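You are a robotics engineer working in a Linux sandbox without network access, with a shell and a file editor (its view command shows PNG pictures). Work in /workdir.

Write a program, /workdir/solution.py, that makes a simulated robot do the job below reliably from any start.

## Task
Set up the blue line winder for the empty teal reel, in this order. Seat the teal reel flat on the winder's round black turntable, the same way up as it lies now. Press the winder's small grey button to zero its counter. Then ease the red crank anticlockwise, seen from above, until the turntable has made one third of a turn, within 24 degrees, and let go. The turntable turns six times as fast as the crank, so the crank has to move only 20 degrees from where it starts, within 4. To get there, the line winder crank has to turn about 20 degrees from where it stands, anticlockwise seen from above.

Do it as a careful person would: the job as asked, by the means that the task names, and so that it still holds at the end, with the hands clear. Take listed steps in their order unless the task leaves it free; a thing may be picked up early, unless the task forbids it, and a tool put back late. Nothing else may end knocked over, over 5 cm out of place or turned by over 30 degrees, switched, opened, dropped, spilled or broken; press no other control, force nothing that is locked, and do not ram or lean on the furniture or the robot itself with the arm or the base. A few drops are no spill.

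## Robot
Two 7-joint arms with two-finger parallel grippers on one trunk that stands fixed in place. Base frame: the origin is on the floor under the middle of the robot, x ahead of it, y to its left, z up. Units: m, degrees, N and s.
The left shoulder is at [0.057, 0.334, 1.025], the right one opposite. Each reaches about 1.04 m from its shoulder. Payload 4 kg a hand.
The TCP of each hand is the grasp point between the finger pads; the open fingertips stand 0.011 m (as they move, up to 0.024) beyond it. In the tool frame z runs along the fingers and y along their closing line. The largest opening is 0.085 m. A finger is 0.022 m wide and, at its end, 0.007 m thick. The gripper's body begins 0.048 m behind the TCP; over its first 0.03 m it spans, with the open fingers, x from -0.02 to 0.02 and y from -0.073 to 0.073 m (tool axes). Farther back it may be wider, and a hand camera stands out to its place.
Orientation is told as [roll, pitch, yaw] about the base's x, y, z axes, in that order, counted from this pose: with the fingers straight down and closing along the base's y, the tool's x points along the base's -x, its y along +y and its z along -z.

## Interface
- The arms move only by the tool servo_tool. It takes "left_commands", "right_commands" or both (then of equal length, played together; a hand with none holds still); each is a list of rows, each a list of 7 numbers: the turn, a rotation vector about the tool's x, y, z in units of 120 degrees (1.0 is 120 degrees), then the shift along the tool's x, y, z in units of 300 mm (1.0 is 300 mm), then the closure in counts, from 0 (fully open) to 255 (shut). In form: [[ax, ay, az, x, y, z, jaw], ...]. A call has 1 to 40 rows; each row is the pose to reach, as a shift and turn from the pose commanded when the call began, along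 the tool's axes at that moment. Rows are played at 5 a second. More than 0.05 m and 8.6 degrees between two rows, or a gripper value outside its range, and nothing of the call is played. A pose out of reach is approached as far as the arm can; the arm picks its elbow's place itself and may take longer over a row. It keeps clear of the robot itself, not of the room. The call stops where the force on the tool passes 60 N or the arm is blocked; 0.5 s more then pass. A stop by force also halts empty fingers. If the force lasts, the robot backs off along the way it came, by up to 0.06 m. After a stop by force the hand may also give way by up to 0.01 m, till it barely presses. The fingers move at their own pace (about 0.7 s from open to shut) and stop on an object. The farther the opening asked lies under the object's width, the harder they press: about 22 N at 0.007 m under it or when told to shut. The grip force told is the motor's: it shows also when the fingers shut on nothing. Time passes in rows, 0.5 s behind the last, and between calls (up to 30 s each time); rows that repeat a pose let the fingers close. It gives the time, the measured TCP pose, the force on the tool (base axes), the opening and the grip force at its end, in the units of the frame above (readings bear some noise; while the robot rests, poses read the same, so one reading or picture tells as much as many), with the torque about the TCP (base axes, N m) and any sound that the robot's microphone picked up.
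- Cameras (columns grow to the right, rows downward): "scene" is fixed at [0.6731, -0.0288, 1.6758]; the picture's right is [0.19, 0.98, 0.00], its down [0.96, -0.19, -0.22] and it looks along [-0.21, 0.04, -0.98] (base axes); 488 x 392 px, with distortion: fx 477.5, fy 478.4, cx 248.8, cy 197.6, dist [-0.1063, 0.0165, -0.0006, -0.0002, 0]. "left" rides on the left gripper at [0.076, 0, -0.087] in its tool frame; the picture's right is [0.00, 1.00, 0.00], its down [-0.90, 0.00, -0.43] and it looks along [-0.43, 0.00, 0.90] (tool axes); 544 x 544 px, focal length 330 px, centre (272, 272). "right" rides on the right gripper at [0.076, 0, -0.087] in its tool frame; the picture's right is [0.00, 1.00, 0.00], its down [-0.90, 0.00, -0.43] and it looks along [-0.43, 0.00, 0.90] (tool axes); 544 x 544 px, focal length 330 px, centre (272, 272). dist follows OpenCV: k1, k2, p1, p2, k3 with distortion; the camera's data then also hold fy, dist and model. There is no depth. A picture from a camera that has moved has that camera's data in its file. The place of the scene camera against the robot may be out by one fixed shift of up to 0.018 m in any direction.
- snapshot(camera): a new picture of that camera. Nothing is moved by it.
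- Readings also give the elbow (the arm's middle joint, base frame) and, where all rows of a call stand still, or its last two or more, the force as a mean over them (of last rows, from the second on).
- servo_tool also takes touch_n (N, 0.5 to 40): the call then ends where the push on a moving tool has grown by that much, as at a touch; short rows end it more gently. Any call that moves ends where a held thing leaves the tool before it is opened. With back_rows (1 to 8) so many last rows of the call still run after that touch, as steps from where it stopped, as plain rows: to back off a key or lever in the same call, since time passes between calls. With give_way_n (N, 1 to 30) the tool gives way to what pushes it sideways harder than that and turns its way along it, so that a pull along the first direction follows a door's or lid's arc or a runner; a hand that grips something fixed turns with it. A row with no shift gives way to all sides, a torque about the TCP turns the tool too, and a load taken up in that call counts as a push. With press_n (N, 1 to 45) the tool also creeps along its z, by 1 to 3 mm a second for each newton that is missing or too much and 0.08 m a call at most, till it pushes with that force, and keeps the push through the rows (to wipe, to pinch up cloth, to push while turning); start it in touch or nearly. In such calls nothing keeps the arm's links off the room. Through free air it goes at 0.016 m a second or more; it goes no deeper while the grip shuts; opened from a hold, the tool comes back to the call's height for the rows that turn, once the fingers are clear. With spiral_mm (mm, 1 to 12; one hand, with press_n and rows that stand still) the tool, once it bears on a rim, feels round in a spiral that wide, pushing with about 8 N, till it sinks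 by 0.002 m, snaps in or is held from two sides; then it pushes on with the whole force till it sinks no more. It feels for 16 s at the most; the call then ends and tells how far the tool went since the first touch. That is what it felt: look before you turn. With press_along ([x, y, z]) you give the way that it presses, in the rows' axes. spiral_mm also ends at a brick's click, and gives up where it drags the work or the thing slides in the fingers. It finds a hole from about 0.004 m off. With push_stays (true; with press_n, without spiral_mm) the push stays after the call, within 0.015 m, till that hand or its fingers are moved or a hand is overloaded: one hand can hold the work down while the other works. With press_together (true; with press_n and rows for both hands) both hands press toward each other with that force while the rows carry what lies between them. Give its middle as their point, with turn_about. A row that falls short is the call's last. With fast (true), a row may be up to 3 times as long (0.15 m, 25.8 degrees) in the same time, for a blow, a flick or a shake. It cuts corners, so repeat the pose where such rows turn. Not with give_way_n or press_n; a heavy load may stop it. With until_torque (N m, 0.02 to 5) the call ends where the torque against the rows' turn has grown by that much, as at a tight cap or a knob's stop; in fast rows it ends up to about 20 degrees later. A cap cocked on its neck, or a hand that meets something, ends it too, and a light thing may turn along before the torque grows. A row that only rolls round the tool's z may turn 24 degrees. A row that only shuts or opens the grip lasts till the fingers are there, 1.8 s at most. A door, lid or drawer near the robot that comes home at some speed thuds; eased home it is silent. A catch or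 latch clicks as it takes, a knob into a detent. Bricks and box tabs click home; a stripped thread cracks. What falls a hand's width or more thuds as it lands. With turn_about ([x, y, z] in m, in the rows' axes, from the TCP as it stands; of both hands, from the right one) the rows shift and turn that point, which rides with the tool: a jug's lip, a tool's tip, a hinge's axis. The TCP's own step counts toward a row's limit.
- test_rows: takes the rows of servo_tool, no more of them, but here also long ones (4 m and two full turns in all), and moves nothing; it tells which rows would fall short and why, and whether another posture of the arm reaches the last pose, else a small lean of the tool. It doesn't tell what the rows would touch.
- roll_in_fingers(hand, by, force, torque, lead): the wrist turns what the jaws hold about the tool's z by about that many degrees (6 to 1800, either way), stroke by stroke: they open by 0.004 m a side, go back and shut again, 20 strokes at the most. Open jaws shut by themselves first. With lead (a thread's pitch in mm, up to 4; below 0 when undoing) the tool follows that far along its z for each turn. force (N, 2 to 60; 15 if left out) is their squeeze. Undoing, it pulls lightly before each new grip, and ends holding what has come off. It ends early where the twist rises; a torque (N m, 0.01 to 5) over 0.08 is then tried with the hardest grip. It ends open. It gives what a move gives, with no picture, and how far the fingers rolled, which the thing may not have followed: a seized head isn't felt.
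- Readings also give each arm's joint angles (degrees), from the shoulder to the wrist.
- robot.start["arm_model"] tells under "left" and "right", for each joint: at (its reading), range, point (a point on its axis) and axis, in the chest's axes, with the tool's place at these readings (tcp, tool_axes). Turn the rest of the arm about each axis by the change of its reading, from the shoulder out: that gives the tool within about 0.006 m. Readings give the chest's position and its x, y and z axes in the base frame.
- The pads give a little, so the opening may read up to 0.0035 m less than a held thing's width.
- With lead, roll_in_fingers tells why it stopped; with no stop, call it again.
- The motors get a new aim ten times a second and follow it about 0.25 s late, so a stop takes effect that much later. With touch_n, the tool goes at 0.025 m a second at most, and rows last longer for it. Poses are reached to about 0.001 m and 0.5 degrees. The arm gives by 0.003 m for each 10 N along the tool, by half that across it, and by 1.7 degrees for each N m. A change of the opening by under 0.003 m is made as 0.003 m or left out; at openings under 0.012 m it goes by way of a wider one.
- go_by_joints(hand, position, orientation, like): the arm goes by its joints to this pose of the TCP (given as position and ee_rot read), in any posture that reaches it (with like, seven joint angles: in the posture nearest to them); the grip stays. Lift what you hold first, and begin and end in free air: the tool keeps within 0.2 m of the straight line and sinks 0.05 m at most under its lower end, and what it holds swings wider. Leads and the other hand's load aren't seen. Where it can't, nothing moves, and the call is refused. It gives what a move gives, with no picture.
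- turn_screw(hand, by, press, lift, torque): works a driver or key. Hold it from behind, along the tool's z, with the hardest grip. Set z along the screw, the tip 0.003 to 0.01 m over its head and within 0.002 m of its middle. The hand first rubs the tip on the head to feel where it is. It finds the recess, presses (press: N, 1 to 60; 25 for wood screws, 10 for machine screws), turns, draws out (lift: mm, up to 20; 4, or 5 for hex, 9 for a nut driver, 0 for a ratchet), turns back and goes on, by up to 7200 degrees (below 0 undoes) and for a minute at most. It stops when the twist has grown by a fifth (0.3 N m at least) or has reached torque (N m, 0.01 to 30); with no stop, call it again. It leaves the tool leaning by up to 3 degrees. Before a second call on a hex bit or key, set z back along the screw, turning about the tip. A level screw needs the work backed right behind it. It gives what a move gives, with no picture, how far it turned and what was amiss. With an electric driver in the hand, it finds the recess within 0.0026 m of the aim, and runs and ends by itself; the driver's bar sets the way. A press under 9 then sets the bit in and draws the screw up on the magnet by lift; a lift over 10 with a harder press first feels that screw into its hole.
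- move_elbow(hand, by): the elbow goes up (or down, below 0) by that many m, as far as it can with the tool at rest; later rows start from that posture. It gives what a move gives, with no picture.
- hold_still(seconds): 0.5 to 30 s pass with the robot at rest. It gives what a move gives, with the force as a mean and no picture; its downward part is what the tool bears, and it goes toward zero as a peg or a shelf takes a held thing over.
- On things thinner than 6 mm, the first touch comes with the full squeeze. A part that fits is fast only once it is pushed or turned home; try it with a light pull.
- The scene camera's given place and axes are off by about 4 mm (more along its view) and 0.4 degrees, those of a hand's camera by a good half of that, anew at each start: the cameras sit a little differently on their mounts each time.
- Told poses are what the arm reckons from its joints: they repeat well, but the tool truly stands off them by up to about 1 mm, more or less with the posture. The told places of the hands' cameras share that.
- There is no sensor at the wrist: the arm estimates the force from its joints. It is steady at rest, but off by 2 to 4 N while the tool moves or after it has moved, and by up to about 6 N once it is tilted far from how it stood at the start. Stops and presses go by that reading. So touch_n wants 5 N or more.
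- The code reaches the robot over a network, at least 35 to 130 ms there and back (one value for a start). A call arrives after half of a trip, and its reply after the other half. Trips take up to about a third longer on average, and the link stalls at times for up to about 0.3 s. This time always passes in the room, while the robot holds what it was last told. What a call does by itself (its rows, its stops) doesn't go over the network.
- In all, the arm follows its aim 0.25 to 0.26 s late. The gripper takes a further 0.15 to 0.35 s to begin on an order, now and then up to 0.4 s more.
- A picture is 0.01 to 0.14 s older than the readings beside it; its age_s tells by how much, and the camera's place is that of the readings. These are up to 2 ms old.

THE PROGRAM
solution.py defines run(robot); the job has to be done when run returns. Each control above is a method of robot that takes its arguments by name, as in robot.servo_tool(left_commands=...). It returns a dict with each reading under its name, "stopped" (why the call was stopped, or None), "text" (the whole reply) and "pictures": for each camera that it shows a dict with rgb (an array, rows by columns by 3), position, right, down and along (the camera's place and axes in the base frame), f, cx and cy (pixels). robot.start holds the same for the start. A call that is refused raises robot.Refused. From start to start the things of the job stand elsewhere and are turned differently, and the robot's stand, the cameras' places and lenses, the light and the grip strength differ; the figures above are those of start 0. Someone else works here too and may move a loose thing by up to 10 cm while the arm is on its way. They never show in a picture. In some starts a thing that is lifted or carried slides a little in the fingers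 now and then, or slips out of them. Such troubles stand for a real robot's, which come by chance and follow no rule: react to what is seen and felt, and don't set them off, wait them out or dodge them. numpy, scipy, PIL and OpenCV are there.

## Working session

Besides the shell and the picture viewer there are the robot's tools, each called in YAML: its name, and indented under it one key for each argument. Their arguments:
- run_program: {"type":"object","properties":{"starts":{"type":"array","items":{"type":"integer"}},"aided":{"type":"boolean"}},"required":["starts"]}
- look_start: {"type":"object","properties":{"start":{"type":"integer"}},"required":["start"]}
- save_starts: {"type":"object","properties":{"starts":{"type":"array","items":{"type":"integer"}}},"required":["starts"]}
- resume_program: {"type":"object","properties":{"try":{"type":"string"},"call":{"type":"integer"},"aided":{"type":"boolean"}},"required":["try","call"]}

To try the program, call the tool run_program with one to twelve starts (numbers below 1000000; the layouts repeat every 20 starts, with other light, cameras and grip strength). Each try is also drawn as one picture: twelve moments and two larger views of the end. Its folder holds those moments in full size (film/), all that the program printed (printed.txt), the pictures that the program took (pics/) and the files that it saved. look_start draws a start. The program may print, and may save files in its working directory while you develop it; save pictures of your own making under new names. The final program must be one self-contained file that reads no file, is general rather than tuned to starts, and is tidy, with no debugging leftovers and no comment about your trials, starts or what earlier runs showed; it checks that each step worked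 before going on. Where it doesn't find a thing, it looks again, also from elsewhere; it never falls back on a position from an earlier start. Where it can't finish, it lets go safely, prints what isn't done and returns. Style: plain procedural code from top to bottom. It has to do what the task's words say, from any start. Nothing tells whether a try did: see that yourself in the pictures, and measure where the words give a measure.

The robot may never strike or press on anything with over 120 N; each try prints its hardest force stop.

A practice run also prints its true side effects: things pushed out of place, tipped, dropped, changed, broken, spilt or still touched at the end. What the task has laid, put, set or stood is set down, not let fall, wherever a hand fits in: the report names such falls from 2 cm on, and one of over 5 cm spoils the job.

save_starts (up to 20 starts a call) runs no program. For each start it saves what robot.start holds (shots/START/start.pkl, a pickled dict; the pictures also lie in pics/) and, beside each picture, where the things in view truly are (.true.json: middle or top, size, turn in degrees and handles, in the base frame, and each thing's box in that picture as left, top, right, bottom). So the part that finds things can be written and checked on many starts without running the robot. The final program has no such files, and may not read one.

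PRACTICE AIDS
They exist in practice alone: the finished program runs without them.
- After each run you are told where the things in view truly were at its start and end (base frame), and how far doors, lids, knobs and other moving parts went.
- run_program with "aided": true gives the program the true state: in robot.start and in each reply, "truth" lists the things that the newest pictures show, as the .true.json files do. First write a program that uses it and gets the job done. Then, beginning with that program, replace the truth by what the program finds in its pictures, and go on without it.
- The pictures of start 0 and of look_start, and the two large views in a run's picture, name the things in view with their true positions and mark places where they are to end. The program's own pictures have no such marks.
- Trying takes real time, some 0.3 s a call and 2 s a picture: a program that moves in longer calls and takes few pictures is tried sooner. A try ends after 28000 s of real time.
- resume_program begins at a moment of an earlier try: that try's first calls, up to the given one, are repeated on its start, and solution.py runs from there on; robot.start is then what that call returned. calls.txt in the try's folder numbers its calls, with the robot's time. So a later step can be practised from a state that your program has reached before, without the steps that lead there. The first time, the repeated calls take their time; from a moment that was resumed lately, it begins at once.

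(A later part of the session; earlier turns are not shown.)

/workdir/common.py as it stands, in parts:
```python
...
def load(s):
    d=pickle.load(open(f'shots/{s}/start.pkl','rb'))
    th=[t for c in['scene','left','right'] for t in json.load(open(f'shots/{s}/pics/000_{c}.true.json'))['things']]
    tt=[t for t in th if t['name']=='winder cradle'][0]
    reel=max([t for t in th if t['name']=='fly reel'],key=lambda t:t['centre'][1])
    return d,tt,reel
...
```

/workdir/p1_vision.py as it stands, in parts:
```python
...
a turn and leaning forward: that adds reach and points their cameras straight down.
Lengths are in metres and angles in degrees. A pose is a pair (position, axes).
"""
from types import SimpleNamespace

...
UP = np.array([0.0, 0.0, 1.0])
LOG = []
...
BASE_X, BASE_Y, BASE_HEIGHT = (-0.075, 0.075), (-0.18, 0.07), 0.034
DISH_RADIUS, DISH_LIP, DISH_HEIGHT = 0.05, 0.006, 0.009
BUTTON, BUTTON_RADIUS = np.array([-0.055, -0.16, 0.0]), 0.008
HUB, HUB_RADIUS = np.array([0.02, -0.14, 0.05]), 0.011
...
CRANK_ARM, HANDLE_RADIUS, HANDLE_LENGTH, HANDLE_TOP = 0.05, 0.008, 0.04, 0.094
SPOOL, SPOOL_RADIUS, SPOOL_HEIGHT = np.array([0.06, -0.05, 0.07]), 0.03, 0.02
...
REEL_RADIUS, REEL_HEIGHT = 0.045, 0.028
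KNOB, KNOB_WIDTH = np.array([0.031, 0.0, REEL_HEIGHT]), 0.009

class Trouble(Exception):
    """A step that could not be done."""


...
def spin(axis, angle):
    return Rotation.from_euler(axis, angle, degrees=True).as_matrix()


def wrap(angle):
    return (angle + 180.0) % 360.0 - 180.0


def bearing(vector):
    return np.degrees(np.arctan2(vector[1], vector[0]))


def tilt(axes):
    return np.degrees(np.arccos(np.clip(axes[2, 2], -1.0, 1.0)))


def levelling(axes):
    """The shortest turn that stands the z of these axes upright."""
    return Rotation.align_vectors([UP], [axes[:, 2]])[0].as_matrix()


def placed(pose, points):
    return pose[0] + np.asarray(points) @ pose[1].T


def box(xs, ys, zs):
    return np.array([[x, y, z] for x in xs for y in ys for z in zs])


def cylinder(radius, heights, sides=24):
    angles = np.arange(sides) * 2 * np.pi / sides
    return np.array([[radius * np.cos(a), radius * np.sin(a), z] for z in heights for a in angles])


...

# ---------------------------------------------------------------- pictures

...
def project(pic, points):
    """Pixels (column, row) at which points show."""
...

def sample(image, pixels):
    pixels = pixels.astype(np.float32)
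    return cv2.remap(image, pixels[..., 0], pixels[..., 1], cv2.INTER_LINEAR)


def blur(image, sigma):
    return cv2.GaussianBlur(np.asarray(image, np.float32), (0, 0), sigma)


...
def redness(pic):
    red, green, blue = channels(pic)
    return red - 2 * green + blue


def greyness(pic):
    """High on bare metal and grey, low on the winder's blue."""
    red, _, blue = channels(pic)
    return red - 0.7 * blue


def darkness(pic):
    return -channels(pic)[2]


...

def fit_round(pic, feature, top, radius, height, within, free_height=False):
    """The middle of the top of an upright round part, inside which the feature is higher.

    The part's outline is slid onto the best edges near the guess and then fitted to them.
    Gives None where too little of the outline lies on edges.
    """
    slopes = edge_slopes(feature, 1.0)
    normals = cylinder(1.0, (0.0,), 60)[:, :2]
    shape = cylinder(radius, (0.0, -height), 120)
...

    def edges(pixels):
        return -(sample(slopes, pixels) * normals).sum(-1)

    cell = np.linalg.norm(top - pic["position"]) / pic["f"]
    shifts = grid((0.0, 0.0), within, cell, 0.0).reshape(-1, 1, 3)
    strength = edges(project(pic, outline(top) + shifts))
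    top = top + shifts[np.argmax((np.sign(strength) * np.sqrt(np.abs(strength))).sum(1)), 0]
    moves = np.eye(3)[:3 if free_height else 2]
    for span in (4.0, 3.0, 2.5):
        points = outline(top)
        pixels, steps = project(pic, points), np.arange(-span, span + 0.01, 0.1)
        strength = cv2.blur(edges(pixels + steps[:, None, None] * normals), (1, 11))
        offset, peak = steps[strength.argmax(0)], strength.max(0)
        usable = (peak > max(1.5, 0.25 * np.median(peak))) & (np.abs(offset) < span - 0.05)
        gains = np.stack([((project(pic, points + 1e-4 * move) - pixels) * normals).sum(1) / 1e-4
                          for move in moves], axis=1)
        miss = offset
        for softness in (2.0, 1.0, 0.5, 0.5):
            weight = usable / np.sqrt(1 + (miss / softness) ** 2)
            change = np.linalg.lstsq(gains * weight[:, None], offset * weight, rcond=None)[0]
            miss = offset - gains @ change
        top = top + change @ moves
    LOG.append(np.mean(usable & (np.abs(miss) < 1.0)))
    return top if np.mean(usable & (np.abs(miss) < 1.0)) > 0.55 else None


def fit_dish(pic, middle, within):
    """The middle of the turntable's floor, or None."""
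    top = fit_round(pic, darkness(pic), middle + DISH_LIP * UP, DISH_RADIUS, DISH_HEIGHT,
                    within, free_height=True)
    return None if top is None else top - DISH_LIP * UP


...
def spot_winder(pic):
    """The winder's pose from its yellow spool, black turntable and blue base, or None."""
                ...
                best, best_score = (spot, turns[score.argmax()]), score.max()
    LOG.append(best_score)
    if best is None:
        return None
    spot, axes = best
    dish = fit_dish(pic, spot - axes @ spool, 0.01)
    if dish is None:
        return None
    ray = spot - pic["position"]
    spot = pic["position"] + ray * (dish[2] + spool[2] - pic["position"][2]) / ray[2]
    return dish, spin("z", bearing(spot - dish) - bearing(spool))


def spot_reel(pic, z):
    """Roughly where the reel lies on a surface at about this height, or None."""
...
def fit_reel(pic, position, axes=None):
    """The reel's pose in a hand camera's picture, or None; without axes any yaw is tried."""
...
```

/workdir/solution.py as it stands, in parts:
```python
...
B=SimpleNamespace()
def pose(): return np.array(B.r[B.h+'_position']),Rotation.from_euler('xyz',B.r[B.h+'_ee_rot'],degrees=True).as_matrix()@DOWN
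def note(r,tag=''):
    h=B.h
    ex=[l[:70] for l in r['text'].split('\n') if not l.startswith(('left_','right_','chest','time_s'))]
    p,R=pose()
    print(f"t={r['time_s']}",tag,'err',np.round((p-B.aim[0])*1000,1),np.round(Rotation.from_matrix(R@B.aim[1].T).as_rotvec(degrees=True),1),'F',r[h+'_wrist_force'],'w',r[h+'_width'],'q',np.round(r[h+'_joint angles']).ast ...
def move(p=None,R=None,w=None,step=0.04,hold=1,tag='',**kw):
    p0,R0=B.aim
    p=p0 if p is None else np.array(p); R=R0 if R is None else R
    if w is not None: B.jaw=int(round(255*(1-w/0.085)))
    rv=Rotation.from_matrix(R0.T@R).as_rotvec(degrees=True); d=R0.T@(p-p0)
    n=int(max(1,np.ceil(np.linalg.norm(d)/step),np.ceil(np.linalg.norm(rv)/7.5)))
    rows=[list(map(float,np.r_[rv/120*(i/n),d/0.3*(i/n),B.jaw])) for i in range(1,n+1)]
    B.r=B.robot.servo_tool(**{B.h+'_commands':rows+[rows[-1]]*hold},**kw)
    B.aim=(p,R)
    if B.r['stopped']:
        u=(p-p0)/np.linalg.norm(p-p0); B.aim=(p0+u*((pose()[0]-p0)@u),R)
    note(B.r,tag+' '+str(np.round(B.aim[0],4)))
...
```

```bash
cd /workdir && python - <<'E'
s=open('p1_vision.py').read()
s=s.replace('''def fit_round(pic, feature, top, radius, height, within, free_height=False):''','''def fit_round(pic, feature, top, radius, height, within):''')
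s=s.replace('''    moves = np.eye(3)[:3 if free_height else 2]
''','')
s=s.replace("for move in moves], axis=1)","for move in np.eye(3)], axis=1)").replace("top = top + change @ moves","top = top + change")
s=s.replace('''    top = fit_round(pic, darkness(pic), middle + DISH_LIP * UP, DISH_RADIUS, DISH_HEIGHT,
                    within, free_height=True)
    return None if top is None else top - DISH_LIP * UP
''','''    top = fit_round(pic, darkness(pic), middle + DISH_LIP * UP, DISH_RADIUS, DISH_HEIGHT, within)
    return None if top is None else top - DISH_LIP * UP


def fit_stud(pic, feature, top, radius, height, within):
    """Like fit_round for a part too small to show its distance: it keeps the height guessed."""
    seen = fit_round(pic, feature, top, radius, height, within)
    return None if seen is None else at_height(pic, seen, top[2])


def fit_crank(pic, hub, handle, within):
    """The tops of the crank's hub and handle, or None."""
    hub = fit_stud(pic, greyness(pic), hub, HUB_RADIUS, 0.0, within)
    handle = fit_stud(pic, redness(pic), handle, HANDLE_RADIUS, HANDLE_LENGTH, within)
    if hub is None or handle is None or abs(np.linalg.norm((handle - hub)[:2]) - CRANK_ARM) > 0.007:
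        return None
    return hub, handle


def spot_handle(pic, hub):
    """The reddest place on the circle that the handle's top runs on."""
    circle = hub + cylinder(CRANK_ARM, (HANDLE_TOP - HUB[2],), 90)
    return circle[sample(blur(redness(pic), 5), project(pic, circle[None])).argmax()]


def slit_column(pic):
    """The column of the dark slit between the lighter pads of the shut fingers."""
    row = int(pic["cy"] + 0.2 * pic["f"])
    light = np.log(blur(pic["rgb"], 0.7)[row - 14:row + 14].mean(axis=(0, 2)) + 10)
    columns = pic["cx"] + np.arange(-18, 18, 0.25)

    def mean_at(offsets):
        return np.interp(columns[:, None] + offsets, np.arange(len(light)), light).mean(1)

    pads = np.minimum(mean_at(np.arange(4, 11)), mean_at(-np.arange(4, 11)))
    contrast = pads - mean_at(np.array([-1, 0, 1]))
    LOG.append(contrast.max())
    return columns[contrast.argmax()] if contrast.max() > 0.15 else None
''')
s=s.replace('''def sample(image, pixels):''','''def at_height(pic, point, z):
    """Where the line of sight to a point passes this height."""
    ray = point - pic["position"]
    return pic["position"] + ray * (z - pic["position"][2]) / ray[2]


def sample(image, pixels):''')
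s=s.replace('''    ray = spot - pic["position"]
    spot = pic["position"] + ray * (dish[2] + spool[2] - pic["position"][2]) / ray[2]
    return dish''','''    spot = at_height(pic, spot, dish[2] + spool[2])
    return dish''')
s=s.replace('''def box(xs, ys, zs):''','''def joined(pose, inner):
    """The pose of something that has the inner pose in the axes of this one."""
    return placed(pose, inner[0]), pose[1] @ inner[1]


def within_axes(pose, other):
    """The other pose told in the axes of this one."""
    return pose[1].T @ (other[0] - pose[0]), pose[1].T @ other[1]


def apart(one, other):
    """The distance between two points as seen from above."""
    return np.linalg.norm((one - other)[:2])


def box(xs, ys, zs):''')
s=s.replace("abs(np.linalg.norm((handle - hub)[:2]) - CRANK_ARM)","abs(apart(handle, hub) - CRANK_ARM)")
s=s.replace('''

class Trouble''','''
# The robot. Points of the hand are in the tool's axes.
SHOULDER, HOME = np.array([0.057, 0.334, 1.025]), np.array([0.54, 0.33, 1.12])
WRIST, REACH = np.array([0.0, 0.0, -0.31]), 0.705
LEAN, WIDE = 30.0, 0.085
FINGERS_DOWN = np.diag([-1.0, 1.0, -1.0])
TCP, CAMERA = np.zeros(3), np.array([0.076, 0.0, -0.087])
TIP, PINCH, CLASP = np.array([-0.011, 0.0, 0.024]), np.array([-0.008, 0.0, 0.024]), np.array([0.0, 0.0, 0.012])

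# Heights over the turntable's floor: of a camera whose hand clears the winder, and of the carried reel.
LOOK_HEIGHT, CARRY_HEIGHT = 0.26, 0.014
CRANK_TURN = 20.0
TRIES = 5


class Trouble''')
open('p1_vision.py','w').write(s)
E
cat > p2_motion.py <<'E'


# ---------------------------------------------------------------- arms

def leaning(heading):
    """The tool's axes at work, with the fingers leaning toward this bearing."""
    return spin("z", heading) @ spin("y", -LEAN) @ FINGERS_DOWN @ spin("z", 180)


def ready_arm(robot, name):
    """Roll a hand over into its resting pose, and give the record that its moves keep."""
    mirror = np.array([1, 1 if name == "left" else -1, 1])
    like = np.array(robot.start[name + "_joint angles"])
    like[6] -= np.copysign(180, like[6])
    reading = robot.go_by_joints(hand=name, position=(HOME * mirror).tolist(),
                                 orientation=[0, LEAN, 180], like=like.tolist())
    if reading["stopped"]:
        raise Trouble(f"the {name} arm did not reach its resting pose")
    return SimpleNamespace(robot=robot, name=name, shoulder=SHOULDER * mirror, home=HOME * mirror,
                           reading=reading, aim=(HOME * mirror, leaning(0)), opening=WIDE,
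                           camera_offset=0.0, held=None)


def nearest_arm(arms, point):
    return min(arms, key=lambda arm: apart(arm.shoulder, point))


def tool_pose(arm):
    turn = Rotation.from_euler("xyz", arm.reading[arm.name + "_ee_rot"], degrees=True)
    return np.array(arm.reading[arm.name + "_position"]), turn.as_matrix() @ FINGERS_DOWN


def grips(arm, width):
    return abs(arm.reading[arm.name + "_width"] - width) < 0.004


def overreach(arm, point, place, axes):
    """The shift by which it lies out of reach to have that point of the hand at this place."""
    span = place + axes @ (WRIST - point) - arm.shoulder
    return span * max(0.0, 1 - REACH / np.linalg.norm(span))


def best_heading(arm, point, place, wish, penalty=lambda heading: 0.0):
    """The heading closest to the wish at which the arm reaches the place."""
    def cost(heading):
        beyond = np.linalg.norm(overreach(arm, point, place, leaning(heading)))
        return abs(heading - wish) + penalty(heading) + 1e4 * beyond

    return min([wish, *range(-60, 61, 5)], key=cost)


def move(arm, point, place, axes=None, opening=None, step=0.03, rest=1, **options):
    """Bring a point of the hand straight to a place; False if the hand stopped short of it."""
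    start, old = arm.aim
    origin = placed(arm.aim, point)
    swing = Rotation.from_matrix(old.T @ (old if axes is None else axes)).as_rotvec(degrees=True)
    arm.opening = arm.opening if opening is None else opening

    def pose_at(share):
        turned = old @ Rotation.from_rotvec(swing * share, degrees=True).as_matrix()
        return origin + share * (place - origin) - turned @ point, turned

    count = int(min(max(np.linalg.norm(place - origin) / step, np.linalg.norm(swing) / 6) + 1, 40 - rest))
    rows = [[*(swing * share / 120).tolist(), *(old.T @ (pose_at(share)[0] - start) / 0.3).tolist(),
             round(255 * (1 - arm.opening / WIDE))]
            for share in np.minimum(np.arange(1, count + rest + 1) / count, 1.0)]
    arm.reading = arm.robot.servo_tool(**{arm.name + "_commands": rows}, **options)
    reached = tool_pose(arm)
    shares = np.linspace(1, 0, 300 if arm.reading["stopped"] else 1)
    arm.aim = min(map(pose_at, shares), key=lambda pose: np.linalg.norm(pose[0] - reached[0]))
    if np.linalg.norm(arm.aim[0] - reached[0]) > 0.004:
        arm.aim = reached
        return False
    return not arm.reading["stopped"]


def rise(arm, height, step=0.015):
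    move(arm, TCP, arm.aim[0] + height * UP, step=step)


def lower(arm, depth, force=5, step=0.002):
    """Lower the hand gently; True if it met something before it had gone that deep."""
    return not move(arm, TCP, arm.aim[0] - depth * UP, step=step, rest=0, touch_n=force)


def set_fingers(arm, opening):
    move(arm, TCP, arm.aim[0], opening=opening, rest=3)


def let_go(arm):
    """Set down what the hand carries, open the fingers a little and draw them up."""
    if arm.held is not None and grips(arm, KNOB_WIDTH):
        lower(arm, 0.07)
    arm.held = None
    if arm.opening == 0:
        set_fingers(arm, min(arm.reading[arm.name + "_width"] + 0.017, WIDE))
    rise(arm, 0.06)


def go_home(arm):
    move(arm, TCP, arm.home, leaning(0), WIDE)


def snapshot(arm):
    arm.reading = arm.robot.snapshot(camera=arm.name)
    pic = arm.reading["pictures"][arm.name]
    return {**pic, "position": pic["position"] + arm.camera_offset * np.array(pic["right"])}


def scene_picture(robot):
    return robot.snapshot(camera="scene")["pictures"]["scene"]


def look(arm, target, camera_z, heading=0.0, behind=0.0, opening=WIDE):
    """A picture from over the target, or from so far behind it as to show it clear of the fingers."""
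    place = np.array([*target[:2], camera_z])
    axes = leaning(best_heading(arm, CAMERA, place, heading))
    place = place - behind * np.cross(UP, axes[:, 1])
    place[:2] -= 1.1 * overreach(arm, CAMERA, place, axes)[:2]
    move(arm, CAMERA, place, axes, opening, rest=2)
    return snapshot(arm)


def survey(arm):
    """Pictures of the whole table, for a thing that is not where it was expected."""
    yield scene_picture(arm.robot)
    for x, y in ((0.6, 0.3), (0.7, 0.1), (0.55, 0.0), (0.4, 0.2)):
        yield look(arm, (x, y * np.sign(arm.home[1])), HOME[2] + 0.1)
    go_home(arm)
    yield scene_picture(arm.robot)


# ---------------------------------------------------------------- finding things

def heading_of(pose):
    return bearing(pose[1][:, 0])


def find_winder(arms):
    """The arm that is nearest to the turntable, and the winder's pose as its camera sees it."""
    for pic in survey(arms[0]):
        winder = spot_winder(pic)
        if winder is None:
            continue
        arm = nearest_arm(arms, winder[0])
        if arm is not arms[0]:
            go_home(arms[0])
        winder = spot_winder(look(arm, placed(winder, SPOOL / 2), winder[0][2] + LOOK_HEIGHT + 0.04))
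        if winder is not None:
            heading = best_heading(arm, PINCH, placed(winder, [0, -KNOB[0], REEL_HEIGHT]), heading_of(winder))
            dish = fit_dish(look(arm, winder[0], winder[0][2] + 0.18, heading), winder[0], 0.008)
            rise(arm, 0.08, step=0.03)
            if dish is not None:
                return arm, (dish, winder[1]), heading
        go_home(arm)
    raise Trouble("the winder is not to be seen")


def find_crank(arm, winder, angle=180.0):
    """The tops of the crank's hub and handle, seen from over its arm."""
    hub = placed(winder, HUB)
    middle = hub + spin("z", angle) @ [CRANK_ARM / 2, 0, 0]
    for higher, behind in ((0.0, 0.0), (0.02, 0.03), (0.0, -0.02), (0.04, 0.06)):
        pic = look(arm, middle, winder[0][2] + LOOK_HEIGHT + higher, wrap(angle - 180), behind)
        crank = fit_crank(pic, hub, spot_handle(pic, hub), 0.012)
        if crank is not None:
            return crank
    raise Trouble("the crank is not to be seen")


def crank_angle(crank):
    hub, handle = crank
    return bearing(handle - hub)


def find_reel(arm, winder, heading, guess=None):
    """The reel's pose: it is sought at the guess first and then all over the table."""
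    floor = winder[0][2]
    spots = (spot_reel(pic, floor - BASE_HEIGHT) for pic in survey(arm))
    for spot in chain([guess], spots):
        for _ in range(3):
            if spot is None:
                break
            pic = look(arm, spot, floor + LOOK_HEIGHT, heading, behind=0.05)
            expected, spot = spot, spot_reel(pic, floor - BASE_HEIGHT / 2)
            if spot is None or apart(spot, expected) > 0.035:
                continue
            for z in (floor - BASE_HEIGHT, floor):
                reel = fit_reel(pic, spot_reel(pic, z))
                if reel is not None:
                    return reel
    raise Trouble("the teal reel is not to be seen")


def held_reel(arm):
    """The pose of the reel in the fingers, measured anew, or None if they have lost it."""
    pic = snapshot(arm)
    if not grips(arm, KNOB_WIDTH):
        return None
    reel = fit_reel(pic, *joined(tool_pose(arm), arm.held))
    if reel is not None:
        arm.held = within_axes(tool_pose(arm), reel)
    return reel


# ---------------------------------------------------------------- the reel

def is_seated(reel, winder):
    return apart(reel[0], winder[0]) < 0.0035 and reel[0][2] - winder[0][2] < 0.003 and tilt(reel[1]) < 2.5


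def take_reel(arm, reel, heading):
    """Pinch the reel's knob, with the reel beside or ahead of the fingers; False if that failed."""
    knob = placed(reel, KNOB)
    heading = best_heading(arm, PINCH, knob, heading,
                           lambda turned: 3 * max(0.0, 85 - abs(wrap(heading_of(reel) - turned))))
    axes = levelling(reel[1]).T @ leaning(heading)
    move(arm, PINCH, knob + 0.03 * reel[1][:, 2], axes, KNOB_WIDTH + 0.017, rest=2)
    reel = fit_reel(snapshot(arm), *reel)
    if reel is None or np.linalg.norm(placed(reel, KNOB) - knob) > 0.005:
        return False
    knob, normal = placed(reel, KNOB), reel[1][:, 2]
    move(arm, PINCH, knob - 0.012 * normal, step=0.002, rest=0, touch_n=5)
    if abs((placed(arm.aim, PINCH) - knob) @ normal) > 0.011:
        return False
    move(arm, TCP, arm.aim[0] + 0.002 * normal)
    set_fingers(arm, 0.0)
    arm.held = within_axes(tool_pose(arm), reel)
    return held_reel(arm) is not None


def carry_reel(arm, place, heading):
    """Bring the reel's underside level to a place and look at it there; None if it got lost."""
    axes = leaning(heading)
    move(arm, arm.held[0], place, levelling(axes @ arm.held[1]) @ axes, step=0.012, rest=2)
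    return held_reel(arm)


def put_reel(arm, winder, heading):
    """Carry the reel to the turntable and lower it in, as long as the fingers keep it."""
    hover = winder[0] + CARRY_HEIGHT * UP
    start = placed(arm.aim, arm.held[0])
    front = placed(winder, [-0.11, 0.0, CARRY_HEIGHT])
    if carry_reel(arm, np.array([*start[:2], hover[2]]), heading) is None:
        return
    if apart(start, hover) > apart(front, hover) and carry_reel(arm, front, heading) is None:
        return
    for _ in range(2 * TRIES):
        before = arm.held
        reel = carry_reel(arm, hover, heading)
        if reel is None:
            return
        if apart(before[0] @ arm.aim[1].T, arm.held[0] @ arm.aim[1].T) > 0.0005 or tilt(reel[1]) > 1.5:
            continue
        lower(arm, CARRY_HEIGHT + 0.007, step=0.0015)
        reel = held_reel(arm)
        if reel is None or is_seated(reel, winder):
            arm.held = None
            return
        rise(arm, hover[2] - reel[0][2], step=0.005)


def seat_reel(arm, winder, heading):
    """Move the reel until a picture shows it lying flat in the turntable."""
    reel = find_reel(arm, winder, heading)
    for _ in range(TRIES + 2):
        guess = reel[0]
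        if take_reel(arm, reel, heading):
            put_reel(arm, winder, heading)
            guess = placed(arm.aim, PINCH) - reel[1] @ KNOB
        let_go(arm)
        reel = find_reel(arm, winder, heading, guess)
        if is_seated(reel, winder):
            return
    raise Trouble("the reel would not go into the turntable")


# ---------------------------------------------------------------- the button and the crank

def calibrate_camera(arm, pic):
    """Note how far to the side the camera sits, from where it shows the shut fingers meet."""
    column = slit_column(pic)
    if column is not None:
        pad = placed(tool_pose(arm), [0.011, 0.0, 0.008])
        arm.camera_offset += (project(pic, pad)[0] - column) * ((pad - pic["position"]) @ pic["along"]) / pic["f"]


def press_button(arm, winder, crank):
    """Press the button with the shut fingertips, from the side away from the handle, till it clicks."""
    guess = placed(winder, BUTTON)
    heading = best_heading(arm, TIP, guess, np.clip(bearing(crank[1] - guess), -25, 25))
    calibrate_camera(arm, look(arm, guess, guess[2] + LOOK_HEIGHT, heading, 0.06, opening=0.0))
    for attempt in range(TRIES):
        pic = look(arm, guess, guess[2] + LOOK_HEIGHT, heading, 0.06 + 0.01 * attempt, opening=0.0)
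        button = fit_stud(pic, greyness(pic), guess, BUTTON_RADIUS, 0.003, 0.01)
        if button is None:
            continue
        over = arm.aim[0]
        move(arm, TIP, button + 0.02 * UP, leaning(heading), step=0.02)
        lower(arm, 0.035, force=7 + 2 * attempt, step=0.001)
        clicked = "click" in arm.reading["text"]
        rise(arm, 0.02, step=0.01)
        move(arm, TCP, over)
        if clicked:
            return
    raise Trouble("the button did not click")


def swing_crank(arm, crank, angle):
    """Lead the gripped handle slowly round the hub, through this angle."""
    hub, handle = crank
    pivot = handle + (hub - handle) * CRANK_ARM / apart(hub, handle)
    point = arm.aim[1].T @ (pivot - arm.aim[0])
    return move(arm, point, pivot, spin("z", angle) @ arm.aim[1], turn=1.0, rest=2, touch_n=25)


def turn_crank(arm, winder, first_angle):
    """Turn the crank by its handle until pictures show it at its goal, with the hand off it."""
    crank = find_crank(arm, winder, first_angle)
    goal = first_angle + wrap(crank_angle(crank) - first_angle) / 2 + CRANK_TURN
    for _ in range(TRIES):
        hub, handle = crank
        heading = best_heading(arm, CLASP, handle, bearing(hub - handle))
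        move(arm, CLASP, handle + 0.025 * UP, leaning(heading), 0.04)
        if not lower(arm, 0.04, step=0.005):
            set_fingers(arm, 0.0)
            for _ in range(3):
                missing = wrap(goal - crank_angle(crank))
                if abs(missing) < 0.7 or not grips(arm, 2 * HANDLE_RADIUS):
                    break
                swing_crank(arm, crank, missing)
                handle = hub + spin("z", missing) @ (handle - hub)
                crank = fit_crank(snapshot(arm), hub, handle, 0.006)
                if crank is None:
                    break
                hub, handle = crank
        let_go(arm)
        crank = find_crank(arm, winder, bearing(handle - hub))
        if abs(wrap(goal - crank_angle(crank))) < 2.0:
            return
    raise Trouble("the crank is not at its goal")


# ---------------------------------------------------------------- the job

def run(robot):
    undone = ["seating the reel", "zeroing the counter", "turning the crank"]
    arms = []
    try:
        for name in ("left", "right"):
            arms.append(ready_arm(robot, name))
        arm, winder, heading = find_winder(arms)
        crank = find_crank(arm, winder, heading_of(winder) + 180)
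        seat_reel(arm, winder, heading)
        go_home(arm)
        undone.pop(0)

        arm = nearest_arm(arms, placed(winder, BUTTON))
        press_button(arm, winder, crank)
        undone.pop(0)

        turn_crank(arm, winder, crank_angle(crank))
        go_home(arm)
        undone.pop(0)
    except (Trouble, robot.Refused) as trouble:
        print(f"Not done: {', '.join(undone)}; {trouble}.")
        for arm in arms:
            let_go(arm)
            go_home(arm)
E
python - <<'E'
s=open('/workdir/p2_motion.py').read()
s=s.replace("opening=None, step=0.03, rest=1, **options):","opening=None, step=0.03, turn=6.0, rest=1, **options):").replace("np.linalg.norm(swing) / 6)","np.linalg.norm(swing) / turn)")
open('/workdir/p2_motion.py','w').write(s)
s=open('/workdir/p1_vision.py').read()
s=s.replace("from types import SimpleNamespace","from itertools import chain\nfrom types import SimpleNamespace")
open('/workdir/p1_vision.py','w').write(s)
E
cat > dev.py <<'E'


# ---- development logging (not part of the final program)
import pickle, sys, traceback
np.set_printoptions(precision=4, suppress=True, linewidth=200)
_run = run
def _chain():
    return '/'.join(f.name for f in traceback.extract_stack()[:-2] if f.name in globals() and not f.name.startswith('_') and f.name not in ('run','move','snapshot','servo_tool','look'))
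class _Proxy:
    def __init__(s, robot): s.r = robot; s.start = robot.start; s.Refused = robot.Refused; s.n = 0; s.k = 0; s.last = {}
    def __getattr__(s, name):
        def _call(**kw):
            r = getattr(s.r, name)(**kw); s.k += 1
            ex = [l[:110] for l in r['text'].split('\n') if not l.startswith(('left_','right_','chest','time_s')) and 'joints allow' not in l and name != 'snapshot']
            h = kw.get('hand') or ('left' if 'left_commands' in kw else 'right' if 'right_commands' in kw else None)
            if name == 'snapshot':
                s.n += 1; c = kw['camera']
                pickle.dump({'pic': r['pictures'][c], 'truth': r.get('truth'), 'who': _chain(), 'cam': c, 'r': {k: v for k, v in r.items() if k != 'pictures'}}, open('p%02d.pkl' % s.n, 'wb'))
                print(f"#{s.k} t={r['time_s']} PIC p{s.n:02d} {c} {_chain()}")
                for t in r.get('truth') or []:
                    if t['name'] in ('fly reel', 'line winder crank', 'line winder cradle'):
                        v = [t['centre'], t.get('yaw'), t.get('tilt'), t.get('now')]; key = (t['name'], str(v))
                        if key not in s.last: print('        TRUE', t['name'], *[x for x in v if x is not None])
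                        s.last[key] = 1
            else:
                print(f"#{s.k} t={r['time_s']} {_chain()} {h} {r[h+'_position']} {r[h+'_ee_rot']} F{r[h+'_wrist_force']} w{r[h+'_width']} q{np.round(r[h+'_joint angles']).astype(int).tolist()}", *ex)
            return r
        return _call
def _wrap(name):
    f = globals()[name]
    def _g(*a, **k):
        del LOG[:]
        out = f(*a, **k)
        txt = out
        if name in ('fit_reel', 'spot_winder') and out is not None: txt = f"{out[0]} yaw {heading_of(out):.1f} tilt {tilt(out[1]):.1f}"
        if name == 'fit_crank' and out is not None: txt = f"{out[0]} {out[1]} angle {wrap(crank_angle(out)-180):.2f}"
        print('     ', name, txt, np.round(np.array(LOG, float).ravel(), 2))
        return out
    globals()[name] = _g
for _n in ('fit_reel', 'spot_winder', 'fit_crank', 'fit_dish', 'spot_reel', 'slit_column'): _wrap(_n)
def run(robot):
    try: _run(_Proxy(robot))
    except Exception: traceback.print_exc(file=sys.stdout)
E
cat > mk.sh <<'E'
#!/bin/bash
cd /workdir
cat p1_vision.py p2_motion.py dev.py > solution.py
python -c "import solution"
E
chmod +x mk.sh && ./mk.sh
```

```text
(no output)
```

run_program:
  starts: [1]
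  aided: true

```text
start 1: the program ran to its end; ended at 16 s after 3 calls; force stops 0; side effects: none; picture: runs/008_start1/film.png
truly, at the start (base frame, m): fly reel middle [0.678, 0.02, 0.783], turned -90.0 degrees; winder cradle top [0.82, 0.08, 0.794], turned -90.0 degrees; line winder zero button middle [0.765, -0.08, 0.792], slid to -0.0 (shut 0.0, open 0.003); line winder crank middle [0.809, -0.06, 0.854], turned to 0.0 degrees (shut 0.0, open 360.0); wax applicator middle [0.44, -0.14, 0.78], turned -90.0 degrees; line wax tin middle [0.55, -0.15, 0.77], turned -90.0 degrees; dubbing pick middle [0.644, 0.12, 0.764], turned -95.0 degrees; whip finisher middle [0.652, 0.267, 0.764], turned -86.0 degrees; resin head fly middle [0.723, 0.218, 0.775], turned -90.0 degrees; fly reel middle [0.678, -0.11, 0.783], turned -90.0 degrees; cork pad middle [0.74, 0.22, 0.766], turned -90.0 degrees; resin head fly middle [0.751, 0.218, 0.775], turned -90.0 degrees
truly, at the end (base frame, m): fly reel middle [0.678, 0.02, 0.783], turned -90.0 degrees; winder cradle top [0.82, 0.08, 0.794], turned -90.0 degrees; line winder zero button middle [0.765, -0.08, 0.792], slid to -0.0 (shut 0.0, open 0.003); line winder crank middle [0.809, -0.06, 0.854], turned to 0.0 degrees (shut 0.0, open 360.0); whip finisher middle [0.652, 0.267, 0.764], turned -86.0 degrees; bead head hook middle [0.632, 0.415, 0.762], turned -180.0 degrees; ultraviolet torch switch middle [0.744, 0.368, 0.792], turned to -18.0 degrees (shut -18.0, open 18.0); bead head hook middle [0.632, 0.475, 0.762], turned -180.0 degrees; line wax tin middle [0.55, -0.15, 0.77], turned -90.0 degrees; wax applicator middle [0.44, -0.14, 0.78], turned -90.0 degrees; ultraviolet torch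 middle [0.745, 0.37, 0.773], turned -15.0 degrees; resin head fly middle [0.723, 0.218, 0.775], turned -90.0 degrees; dubbing pick middle [0.644, 0.12, 0.764], turned -95.0 degrees; resin head fly middle [0.751, 0.218, 0.775], turned -90.0 degrees; cork pad middle [0.74, 0.22, 0.766], turned -90.0 degrees; fly reel middle [0.678, -0.11, 0.783], turned -90.0 degrees
truly, parts that move: line winder zero button slides from 0 (shut) to 3 (open) mm: -0 at the start, -0 to -0 on the way, -0 at the end; line winder crank turns from 0 (shut) to 360 (open) degrees: 0 at the start, 0 to 0 on the way, 0 at the end; ultraviolet torch switch turns from -18 (shut) to 18 (open) degrees: -18 at the start, -18 to -18 on the way, -18 at the end
#1 t=7.9 ready_arm left [0.5399, 0.3298, 1.1204] [0.0, 29.9, -179.9] F[0.5, 0.8, -0.2] w0.0852 q[-28, 4, -30, 97, 3, 50, -2]
#2 t=15.9 ready_arm right [0.5401, -0.3306, 1.1199] [-0.2, 29.7, -180.0] F[0.4, 0.2, -0.3] w0.0852 q[-24, 3, -26, 97, 2, 50, -1]
Traceback (most recent call last):
  File "solution.py", line 796, in run
    try: _run(_Proxy(robot))
         ~~~~^^^^^^^^^^^^^^^
  File "solution.py", line 737, in run
    arm, winder, heading = find_winder(arms)
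                           ~~~~~~~~~~~^^^^^^
  File "solution.py", line 526, in find_winder
    for pic in survey(arms[0]):
               ~~~~~~^^^^^^^^^
  File "solution.py", line 511, in survey
    yield scene_picture(arm.robot)
          ~~~~~~~~~~~~~^^^^^^^^^^^
  File "solution.py", line 496, in scene_picture
    return robot.snapshot(camera="scene")["pictures"]["scene"]
           ~~~~~~~~~~~~~~^^^^^^^^^^^^^^^^
  File "solution.py", line 773, in _call
    print(f"#{s.k} t={r['time_s']} PIC p{s.n:02d} {c} {_chain()}")
                      ~^^^^^^^^^^
KeyError: 'time_s'
```

```bash
cd /workdir && wc -l p1_vision.py p2_motion.py && python - <<'E'
import pickle
for f in('runs/008_start1/p01.pkl','runs/007_start10/grip.pkl'):
    d=pickle.load(open(f,'rb')); print({k:(v if k!='truth' else '...') for k,v in d['r'].items()}); print({k:v for k,v in d['pic'].items() if k!='rgb'})
E
```

```text
  385 p1_vision.py
  369 p2_motion.py
  754 total
{'stopped': None, 'text': 'taken', 'taken': '', 'truth': '...'}
{'position': array([ 0.7721, -0.2562,  1.6637]), 'right': array([0.9138, 0.4061, 0.    ]), 'down': array([ 0.3771, -0.8487, -0.3709]), 'along': array([-0.1506,  0.3389, -0.9287]), 'f': 459.6, 'cx': 248.8, 'cy': 197.6, 'fy': 460.5, 'dist': array([-0.1063,  0.0165, -0.0006, -0.0002,  0.    ]), 'model': 'radial', 'age_s': 0.054}
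{'stopped': None, 'text': 'taken', 'taken': '', 'truth': '...'}
{'position': array([0.5916, 0.0392, 0.9293]), 'right': array([ 2.e-04, -1.e+00,  7.e-04]), 'down': array([-9.97e-01, -3.00e-04, -7.70e-02]), 'along': array([ 7.70e-02, -7.00e-04, -9.97e-01]), 'f': 329.9, 'cx': 272.0, 'cy': 272.0, 'age_s': 0.015}
```

```bash
cd /workdir && python - <<'E'
s=open('p2_motion.py').read()
s=s.replace('''    arm.reading = arm.robot.snapshot(camera=arm.name)
    pic = arm.reading["pictures"][arm.name]
''','''    pic = arm.robot.snapshot(camera=arm.name)["pictures"][arm.name]
''')
open('p2_motion.py','w').write(s)
s=open('dev.py').read()
s=s.replace("""print(f"#{s.k} t={r['time_s']} PIC""","""print(f"#{s.k} PIC""").replace("'r': {k: v for k, v in r.items() if k != 'pictures'}}","'r': s.prev}").replace("s.last = {}","s.last = {}; s.prev = None").replace("            else:\n","            else:\n                s.prev = {k: v for k, v in r.items() if k != 'pictures'}\n")
open('dev.py','w').write(s)
E
./mk.sh
```

```text
(no output)
```

run_program:
  starts: [1]
  aided: true

```text
start 1: the program ran to its end; ended at 97 s after 52 calls; force stops 0; side effects: none; picture: runs/009_start1/film.png
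truly, at the start (base frame, m): fly reel middle [0.678, 0.02, 0.783], turned -90.0 degrees; winder cradle top [0.82, 0.08, 0.794], turned -90.0 degrees; line winder zero button middle [0.765, -0.08, 0.792], slid to -0.0 (shut 0.0, open 0.003); line winder crank middle [0.809, -0.06, 0.854], turned to 0.0 degrees (shut 0.0, open 360.0); wax applicator middle [0.44, -0.14, 0.78], turned -90.0 degrees; line wax tin middle [0.55, -0.15, 0.77], turned -90.0 degrees; dubbing pick middle [0.644, 0.12, 0.764], turned -95.0 degrees; whip finisher middle [0.652, 0.267, 0.764], turned -86.0 degrees; resin head fly middle [0.723, 0.218, 0.775], turned -90.0 degrees; fly reel middle [0.678, -0.11, 0.783], turned -90.0 degrees; cork pad middle [0.74, 0.22, 0.766], turned -90.0 degrees; resin head fly middle [0.751, 0.218, 0.775], turned -90.0 degrees
truly, at the end (base frame, m): fly reel middle [0.819, 0.083, 0.817], turned 26.0 degrees; winder cradle top [0.82, 0.08, 0.794], turned 27.0 degrees; line winder zero button middle [0.765, -0.08, 0.792], slid to -0.0 (shut 0.0, open 0.003); line winder crank middle [0.811, -0.07, 0.854], turned to 19.5 degrees (shut 0.0, open 360.0); whip finisher middle [0.652, 0.267, 0.764], turned -86.0 degrees; ultraviolet torch switch middle [0.744, 0.368, 0.792], turned to -18.0 degrees (shut -18.0, open 18.0); line wax tin middle [0.55, -0.15, 0.77], turned -90.0 degrees; wax applicator middle [0.44, -0.14, 0.78], turned -90.0 degrees; ultraviolet torch middle [0.745, 0.37, 0.773], turned -15.0 degrees; resin head fly middle [0.723, 0.218, 0.775], turned -90.0 degrees; dubbing pick middle [0.644, 0.12, 0.764], turned -95.0 degrees; resin head fly middle [0.751, 0.218, 0.775], turned -90.0 degrees; cork pad middle [0.74, 0.22, 0.766], turned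 -90.0 degrees; fly reel middle [0.678, -0.11, 0.783], turned -90.0 degrees
truly, parts that move: line winder zero button slides from 0 (shut) to 3 (open) mm: -0 at the start, -0 to 2.5 on the way, -0 at the end; line winder crank turns from 0 (shut) to 360 (open) degrees: 0 at the start, -0.1 to 19.5 on the way, 19.5 at the end; ultraviolet torch switch turns from -18 (shut) to 18 (open) degrees: -18 at the start, -18 to -18 on the way, -18 at the end; line winder supply spool turns from 0 (shut) to 360 (open) degrees: 0 at the start, -1 to 156.3 on the way, 156.3 at the end; line winder cradle turns from 0 (shut) to 360 (open) degrees: 0 at the start, -0.7 to 117.3 on the way, 117.2 at the end
#36 PIC p15 right press_button
#37 t=64.8 press_button right [0.7607, -0.0815, 0.8433] [-0.3, 29.7, -155.0] F[-0.2, 2.7, -0.1] w0.0 q[8, 54, -20, 72, 24, 29, -9]
#38 t=71.8 press_button/lower right [0.7609, -0.0809, 0.817] [-0.3, 29.8, -155.0] F[-0.2, 1.1, 4.2] w0.0 q[9, 56, -19, 72, 25, 25, -10] heard: click stopped in row 32 (right hand): the force on the tool changed by as much as was asked; the commanded pose now 
#39 t=73.1 press_button/rise right [0.7606, -0.0807, 0.8363] [-0.3, 29.7, -155.0] F[0.1, -0.1, 0.1] w0.0 q[8, 54, -20, 72, 24, 28, -9]
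#40 t=74.9 press_button right [0.6884, -0.1168, 0.9445] [-0.3, 29.7, -155.0] F[0.1, 0.6, -0.2] w0.0 q[2, 37, -24, 85, 20, 32, -8]
#41 t=76.8 turn_crank/find_crank right [0.7905, -0.0599, 0.9432] [0.0, 29.6, -179.8] F[0.1, 2.0, 0.1] w0.0852 q[23, 52, -6, 51, 21, 51, -35]
#42 PIC p16 right turn_crank/find_crank
      fit_crank [ 0.8413 -0.0611  0.8479] [ 0.7934 -0.0609  0.8919] angle -0.32 [0.9  0.97]
#43 t=78.4 turn_crank right [0.7853, -0.0596, 0.9263] [-0.1, 29.8, 179.8] F[1.3, 0.0, 1.2] w0.0399 q[23, 52, -5, 54, 22, 48, -37]
#44 t=80.8 turn_crank/lower right [0.7858, -0.0598, 0.8865] [0.0, 29.8, 179.8] F[-0.5, -0.1, 0.6] w0.0399 q[24, 54, -4, 58, 22, 43, -38]
#45 t=82.8 turn_crank/set_fingers right [0.7857, -0.0602, 0.8863] [0.0, 29.8, 179.7] F[-0.8, -1.1, 0.2] w0.0159 q[24, 54, -4, 58, 22, 43, -38]
#46 t=87.9 turn_crank/swing_crank right [0.7888, -0.0784, 0.8862] [-0.1, 29.5, -160.4] F[-0.3, 1.0, 1.3] w0.0159 q[11, 54, -18, 62, 22, 38, -12]
#47 PIC p17 right turn_crank
        TRUE fly reel [0.819, 0.083, 0.817] 26.0 0
        TRUE line winder crank [0.811, -0.07, 0.854] 19.5
        TRUE line winder cradle [0.82, 0.08, 0.794] 117.3
      fit_crank None [0.9  0.52]
#48 t=89.8 turn_crank/let_go/set_fingers right [0.7887, -0.0784, 0.8862] [-0.1, 30.0, -160.4] F[0.5, 1.7, 1.6] w0.0333 q[11, 53, -18, 62, 22, 37, -12]
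#49 t=91.3 turn_crank/let_go/rise right [0.7889, -0.0788, 0.9467] [-0.1, 30.0, -160.4] F[-0.9, 0.3, 1.9] w0.0333 q[10, 50, -21, 57, 23, 45, -12]
#50 t=93.0 turn_crank/find_crank right [0.7929, -0.076, 0.9439] [-0.1, 30.0, -160.4] F[-1.6, 1.2, 0.9] w0.0852 q[10, 51, -21, 56, 23, 46, -12]
#51 PIC p18 right turn_crank/find_crank
        TRUE line winder cradle [0.82, 0.08, 0.794] 117.2
      fit_crank [ 0.841  -0.0607  0.8479] [ 0.7958 -0.0764  0.8919] angle 19.10 [0.92 1.  ]
#52 t=96.7 go_home right [0.5394, -0.3299, 1.1198] [-0.4, 29.8, 179.8] F[-0.7, 0.9, 1.2] w0.0852 q[-19, 3, -20, 98, 1, 50, -1]
```

```bash
cd /workdir && head -75 runs/009_start1/printed.txt | cut -c1-200
```

```text
#1 t=7.9 ready_arm left [0.5399, 0.3298, 1.1204] [0.0, 29.9, -179.9] F[0.5, 0.8, -0.2] w0.0852 q[-28, 4, -30, 97, 3, 50, -2]
#2 t=15.9 ready_arm right [0.5401, -0.3306, 1.1199] [-0.2, 29.7, -180.0] F[0.4, 0.2, -0.3] w0.0852 q[-24, 3, -26, 97, 2, 50, -1]
#3 PIC p01 scene find_winder/survey/scene_picture
        TRUE fly reel [0.678, 0.02, 0.783] -90.0 0
        TRUE line winder crank [0.809, -0.06, 0.854] 0.0
        TRUE fly reel [0.678, -0.11, 0.783] -90.0 0
      fit_dish [0.8153 0.0778 0.8142] [0.87]
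      spot_winder [0.8153 0.0778 0.8142] yaw 1.2 tilt 0.0 [0.87]
#4 t=19.9 find_winder left [0.8241, 0.0595, 1.0011] [0.0, 30.1, 165.2] F[2.2, 0.8, -1.2] w0.0852 q[14, 56, -25, 35, 28, 62, -15]
#5 PIC p02 left find_winder
        TRUE line winder cradle [0.82, 0.08, 0.794] 0.0
      fit_dish [0.8166 0.0779 0.7992] [0.98]
      spot_winder [0.8166 0.0779 0.7992] yaw 1.0 tilt 0.0 [0.98]
#6 t=22.0 find_winder left [0.7943, 0.0772, 0.8658] [0.1, 30.0, -178.9] F[-0.5, 0.6, -0.4] w0.0852 q[18, 56, -13, 58, 35, 42, -45]
#7 PIC p03 left find_winder
      fit_dish [0.8171 0.0788 0.7979] [1.]
#8 t=23.4 find_winder/rise left [0.7939, 0.0775, 0.9453] [0.1, 30.0, -179.0] F[1.1, -0.4, 2.3] w0.0852 q[18, 52, -16, 52, 32, 52, -40]
#9 t=25.4 find_crank left [0.7933, -0.0534, 0.9442] [0.2, 30.1, 160.0] F[-0.2, 0.3, 0.5] w0.0852 q[23, 61, -25, 36, 31, 58, -20]
#10 PIC p04 left find_crank
      fit_crank [ 0.837  -0.0602  0.8479] [ 0.788  -0.06    0.8919] angle -0.23 [0.9 1. ]
#11 PIC p05 scene seat_reel/find_reel/survey/scene_picture
      spot_reel [0.662  0.015  0.7639] [0.3]
#12 t=28.2 seat_reel/find_reel left [0.5894, 0.014, 0.9443] [0.1, 30.2, -179.2] F[0.3, 1.1, -0.4] w0.0852 q[34, 33, -9, 90, 39, 41, -68]
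#13 PIC p06 left seat_reel/find_reel
      spot_reel [0.674  0.018  0.7809] [0.5]
      spot_reel [0.683  0.018  0.7639] [0.53]
      fit_reel [0.6715 0.0179 0.761 ] yaw -89.7 tilt 0.8 [1.   0.88]
#14 t=30.4 seat_reel/take_reel left [0.6654, -0.0131, 0.8437] [0.0, 30.9, -179.0] F[-0.1, 0.4, -0.1] w0.0255 q[35, 49, -5, 79, 42, 34, -70]
#15 PIC p07 left seat_reel/take_reel
      fit_reel [0.6711 0.0185 0.7624] yaw -89.6 tilt 0.6 [1.  0.9]
#16 t=35.0 seat_reel/take_reel left [0.6658, -0.0129, 0.8121] [0.0, 30.9, -179.0] F[-0.3, 0.3, 2.7] w0.0255 q[36, 52, -2, 80, 43, 31, -73] stopped in row 19 (left hand): the force on the tool changed 
#17 t=35.9 seat_reel/take_reel left [0.6655, -0.013, 0.8143] [0.0, 30.9, -179.0] F[-1.7, 0.9, -0.3] w0.0255 q[36, 52, -2, 80, 43, 31, -73]
#18 t=37.7 seat_reel/take_reel/set_fingers left [0.6656, -0.0129, 0.8143] [0.0, 30.9, -178.9] F[-1.3, 1.7, -0.7] w0.0087 q[36, 52, -2, 80, 43, 31, -73]
#19 PIC p08 left seat_reel/take_reel/held_reel
        TRUE fly reel [0.678, 0.018, 0.783] -90.0 0
      fit_reel [0.6713 0.0166 0.7624] yaw -89.3 tilt 0.6 [1.  0.9]
#20 t=39.9 seat_reel/put_reel/carry_reel left [0.6659, -0.0128, 0.8634] [-0.3, 30.7, -179.2] F[1.1, -1.2, -2.6] w0.0087 q[35, 48, -6, 78, 40, 37, -67]
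#21 PIC p09 left seat_reel/put_reel/carry_reel/held_reel
        TRUE fly reel [0.678, 0.018, 0.832] -90.0 0
      fit_reel [0.6716 0.0167 0.8116] yaw -89.5 tilt 0.2 [1.  0.9]
#22 t=42.2 seat_reel/put_reel/carry_reel left [0.701, 0.0477, 0.8642] [-0.3, 30.7, -179.2] F[0.3, 1.7, -1.3] w0.0087 q[27, 47, -7, 79, 39, 34, -61]
#23 PIC p10 left seat_reel/put_reel/carry_reel/held_reel
        TRUE fly reel [0.713, 0.079, 0.833] -90.0 0
      fit_reel [0.7066 0.0772 0.8126] yaw -89.3 tilt 0.5 [0.99 0.94]
#24 t=45.4 seat_reel/put_reel/carry_reel left [0.8105, 0.0492, 0.8633] [-0.5, 31.0, -179.2] F[-0.4, 0.4, 0.1] w0.0087 q[21, 60, -12, 51, 34, 46, -45]
#25 PIC p11 left seat_reel/put_reel/carry_reel/held_reel
        TRUE fly reel [0.822, 0.08, 0.832] -90.0 1
      fit_reel [0.8164 0.0792 0.8118] yaw -89.2 tilt 0.5 [0.98 0.95]
#26 t=49.0 seat_reel/put_reel/lower left [0.8114, 0.0485, 0.8492] [-0.4, 31.0, -179.2] F[-0.3, 0.8, 3.5] w0.0087 q[21, 61, -12, 51, 34, 44, -46] stopped in row 14 (left hand): the force on the tool ch
#27 PIC p12 left seat_reel/put_reel/held_reel
        TRUE fly reel [0.823, 0.079, 0.818] -90.0 0
        TRUE line winder crank [0.809, -0.06, 0.854] 0.2
        TRUE line winder cradle [0.82, 0.08, 0.794] 1.0
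      fit_reel [0.8171 0.0784 0.7977] yaw -89.2 tilt 0.1 [0.97 0.94]
#28 t=51.0 seat_reel/let_go/set_fingers left [0.8112, 0.0487, 0.849] [-0.4, 31.0, -179.2] F[0.3, 0.6, 3.4] w0.0261 q[21, 61, -12, 51, 34, 44, -46]
#29 t=52.8 seat_reel/let_go/rise left [0.811, 0.049, 0.9087] [-0.4, 31.0, -179.2] F[-0.4, 1.2, -1.3] w0.0261 q[21, 58, -13, 47, 32, 51, -42]
#30 t=54.3 seat_reel/find_reel left [0.7437, 0.0794, 0.9443] [0.0, 30.3, -179.0] F[-1.0, 0.7, 0.8] w0.0849 q[19, 45, -13, 67, 32, 45, -46]
#31 PIC p13 left seat_reel/find_reel
        TRUE fly reel [0.823, 0.079, 0.817] -90.0 0
        TRUE line winder cradle [0.82, 0.08, 0.794] 1.1
      spot_reel [0.833  0.081  0.7809] [0.65]
      spot_reel [0.839  0.081  0.7639] [0.67]
      fit_reel None [0.65 0.73]
      spot_reel [0.824  0.078  0.7979] [0.62]
      fit_reel [0.8161 0.0772 0.7993] yaw -89.4 tilt 0.8 [0.99 0.95]
#32 t=58.1 go_home left [0.5393, 0.33, 1.1199] [0.1, 30.2, 179.9] F[0.5, 0.4, -0.1] w0.0849 q[-21, 3, -22, 98, 1, 49, -1]
#33 t=61.3 press_button right [0.689, -0.116, 0.944] [-0.3, 29.7, -155.0] F[0.3, 1.6, -0.6] w0.0 q[2, 38, -25, 84, 22, 32, -8]
#34 PIC p14 right press_button
      slit_column 271.0 [0.88]
#35 t=62.5 press_button right [0.6889, -0.1163, 0.9442] [-0.3, 29.7, -155.0] F[0.4, 1.7, -0.6] w0.0 q[2, 38, -25, 85, 22, 32, -8]
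#36 PIC p15 right press_button
#37 t=64.8 press_button right [0.7607, -0.0815, 0.8433] [-0.3, 29.7, -155.0] F[-0.2, 2.7, -0.1] w0.0 q[8, 54, -20, 72, 24, 29, -9]
#38 t=71.8 press_button/lower right [0.7609, -0.0809, 0.817] [-0.3, 29.8, -155.0] F[-0.2, 1.1, 4.2] w0.0 q[9, 56, -19, 72, 25, 25, -10] heard: click stopped in row 32 (right hand): the force on the to
#39 t=73.1 press_button/rise right [0.7606, -0.0807, 0.8363] [-0.3, 29.7, -155.0] F[0.1, -0.1, 0.1] w0.0 q[8, 54, -20, 72, 24, 28, -9]
#40 t=74.9 press_button right [0.6884, -0.1168, 0.9445] [-0.3, 29.7, -155.0] F[0.1, 0.6, -0.2] w0.0 q[2, 37, -24, 85, 20, 32, -8]
```

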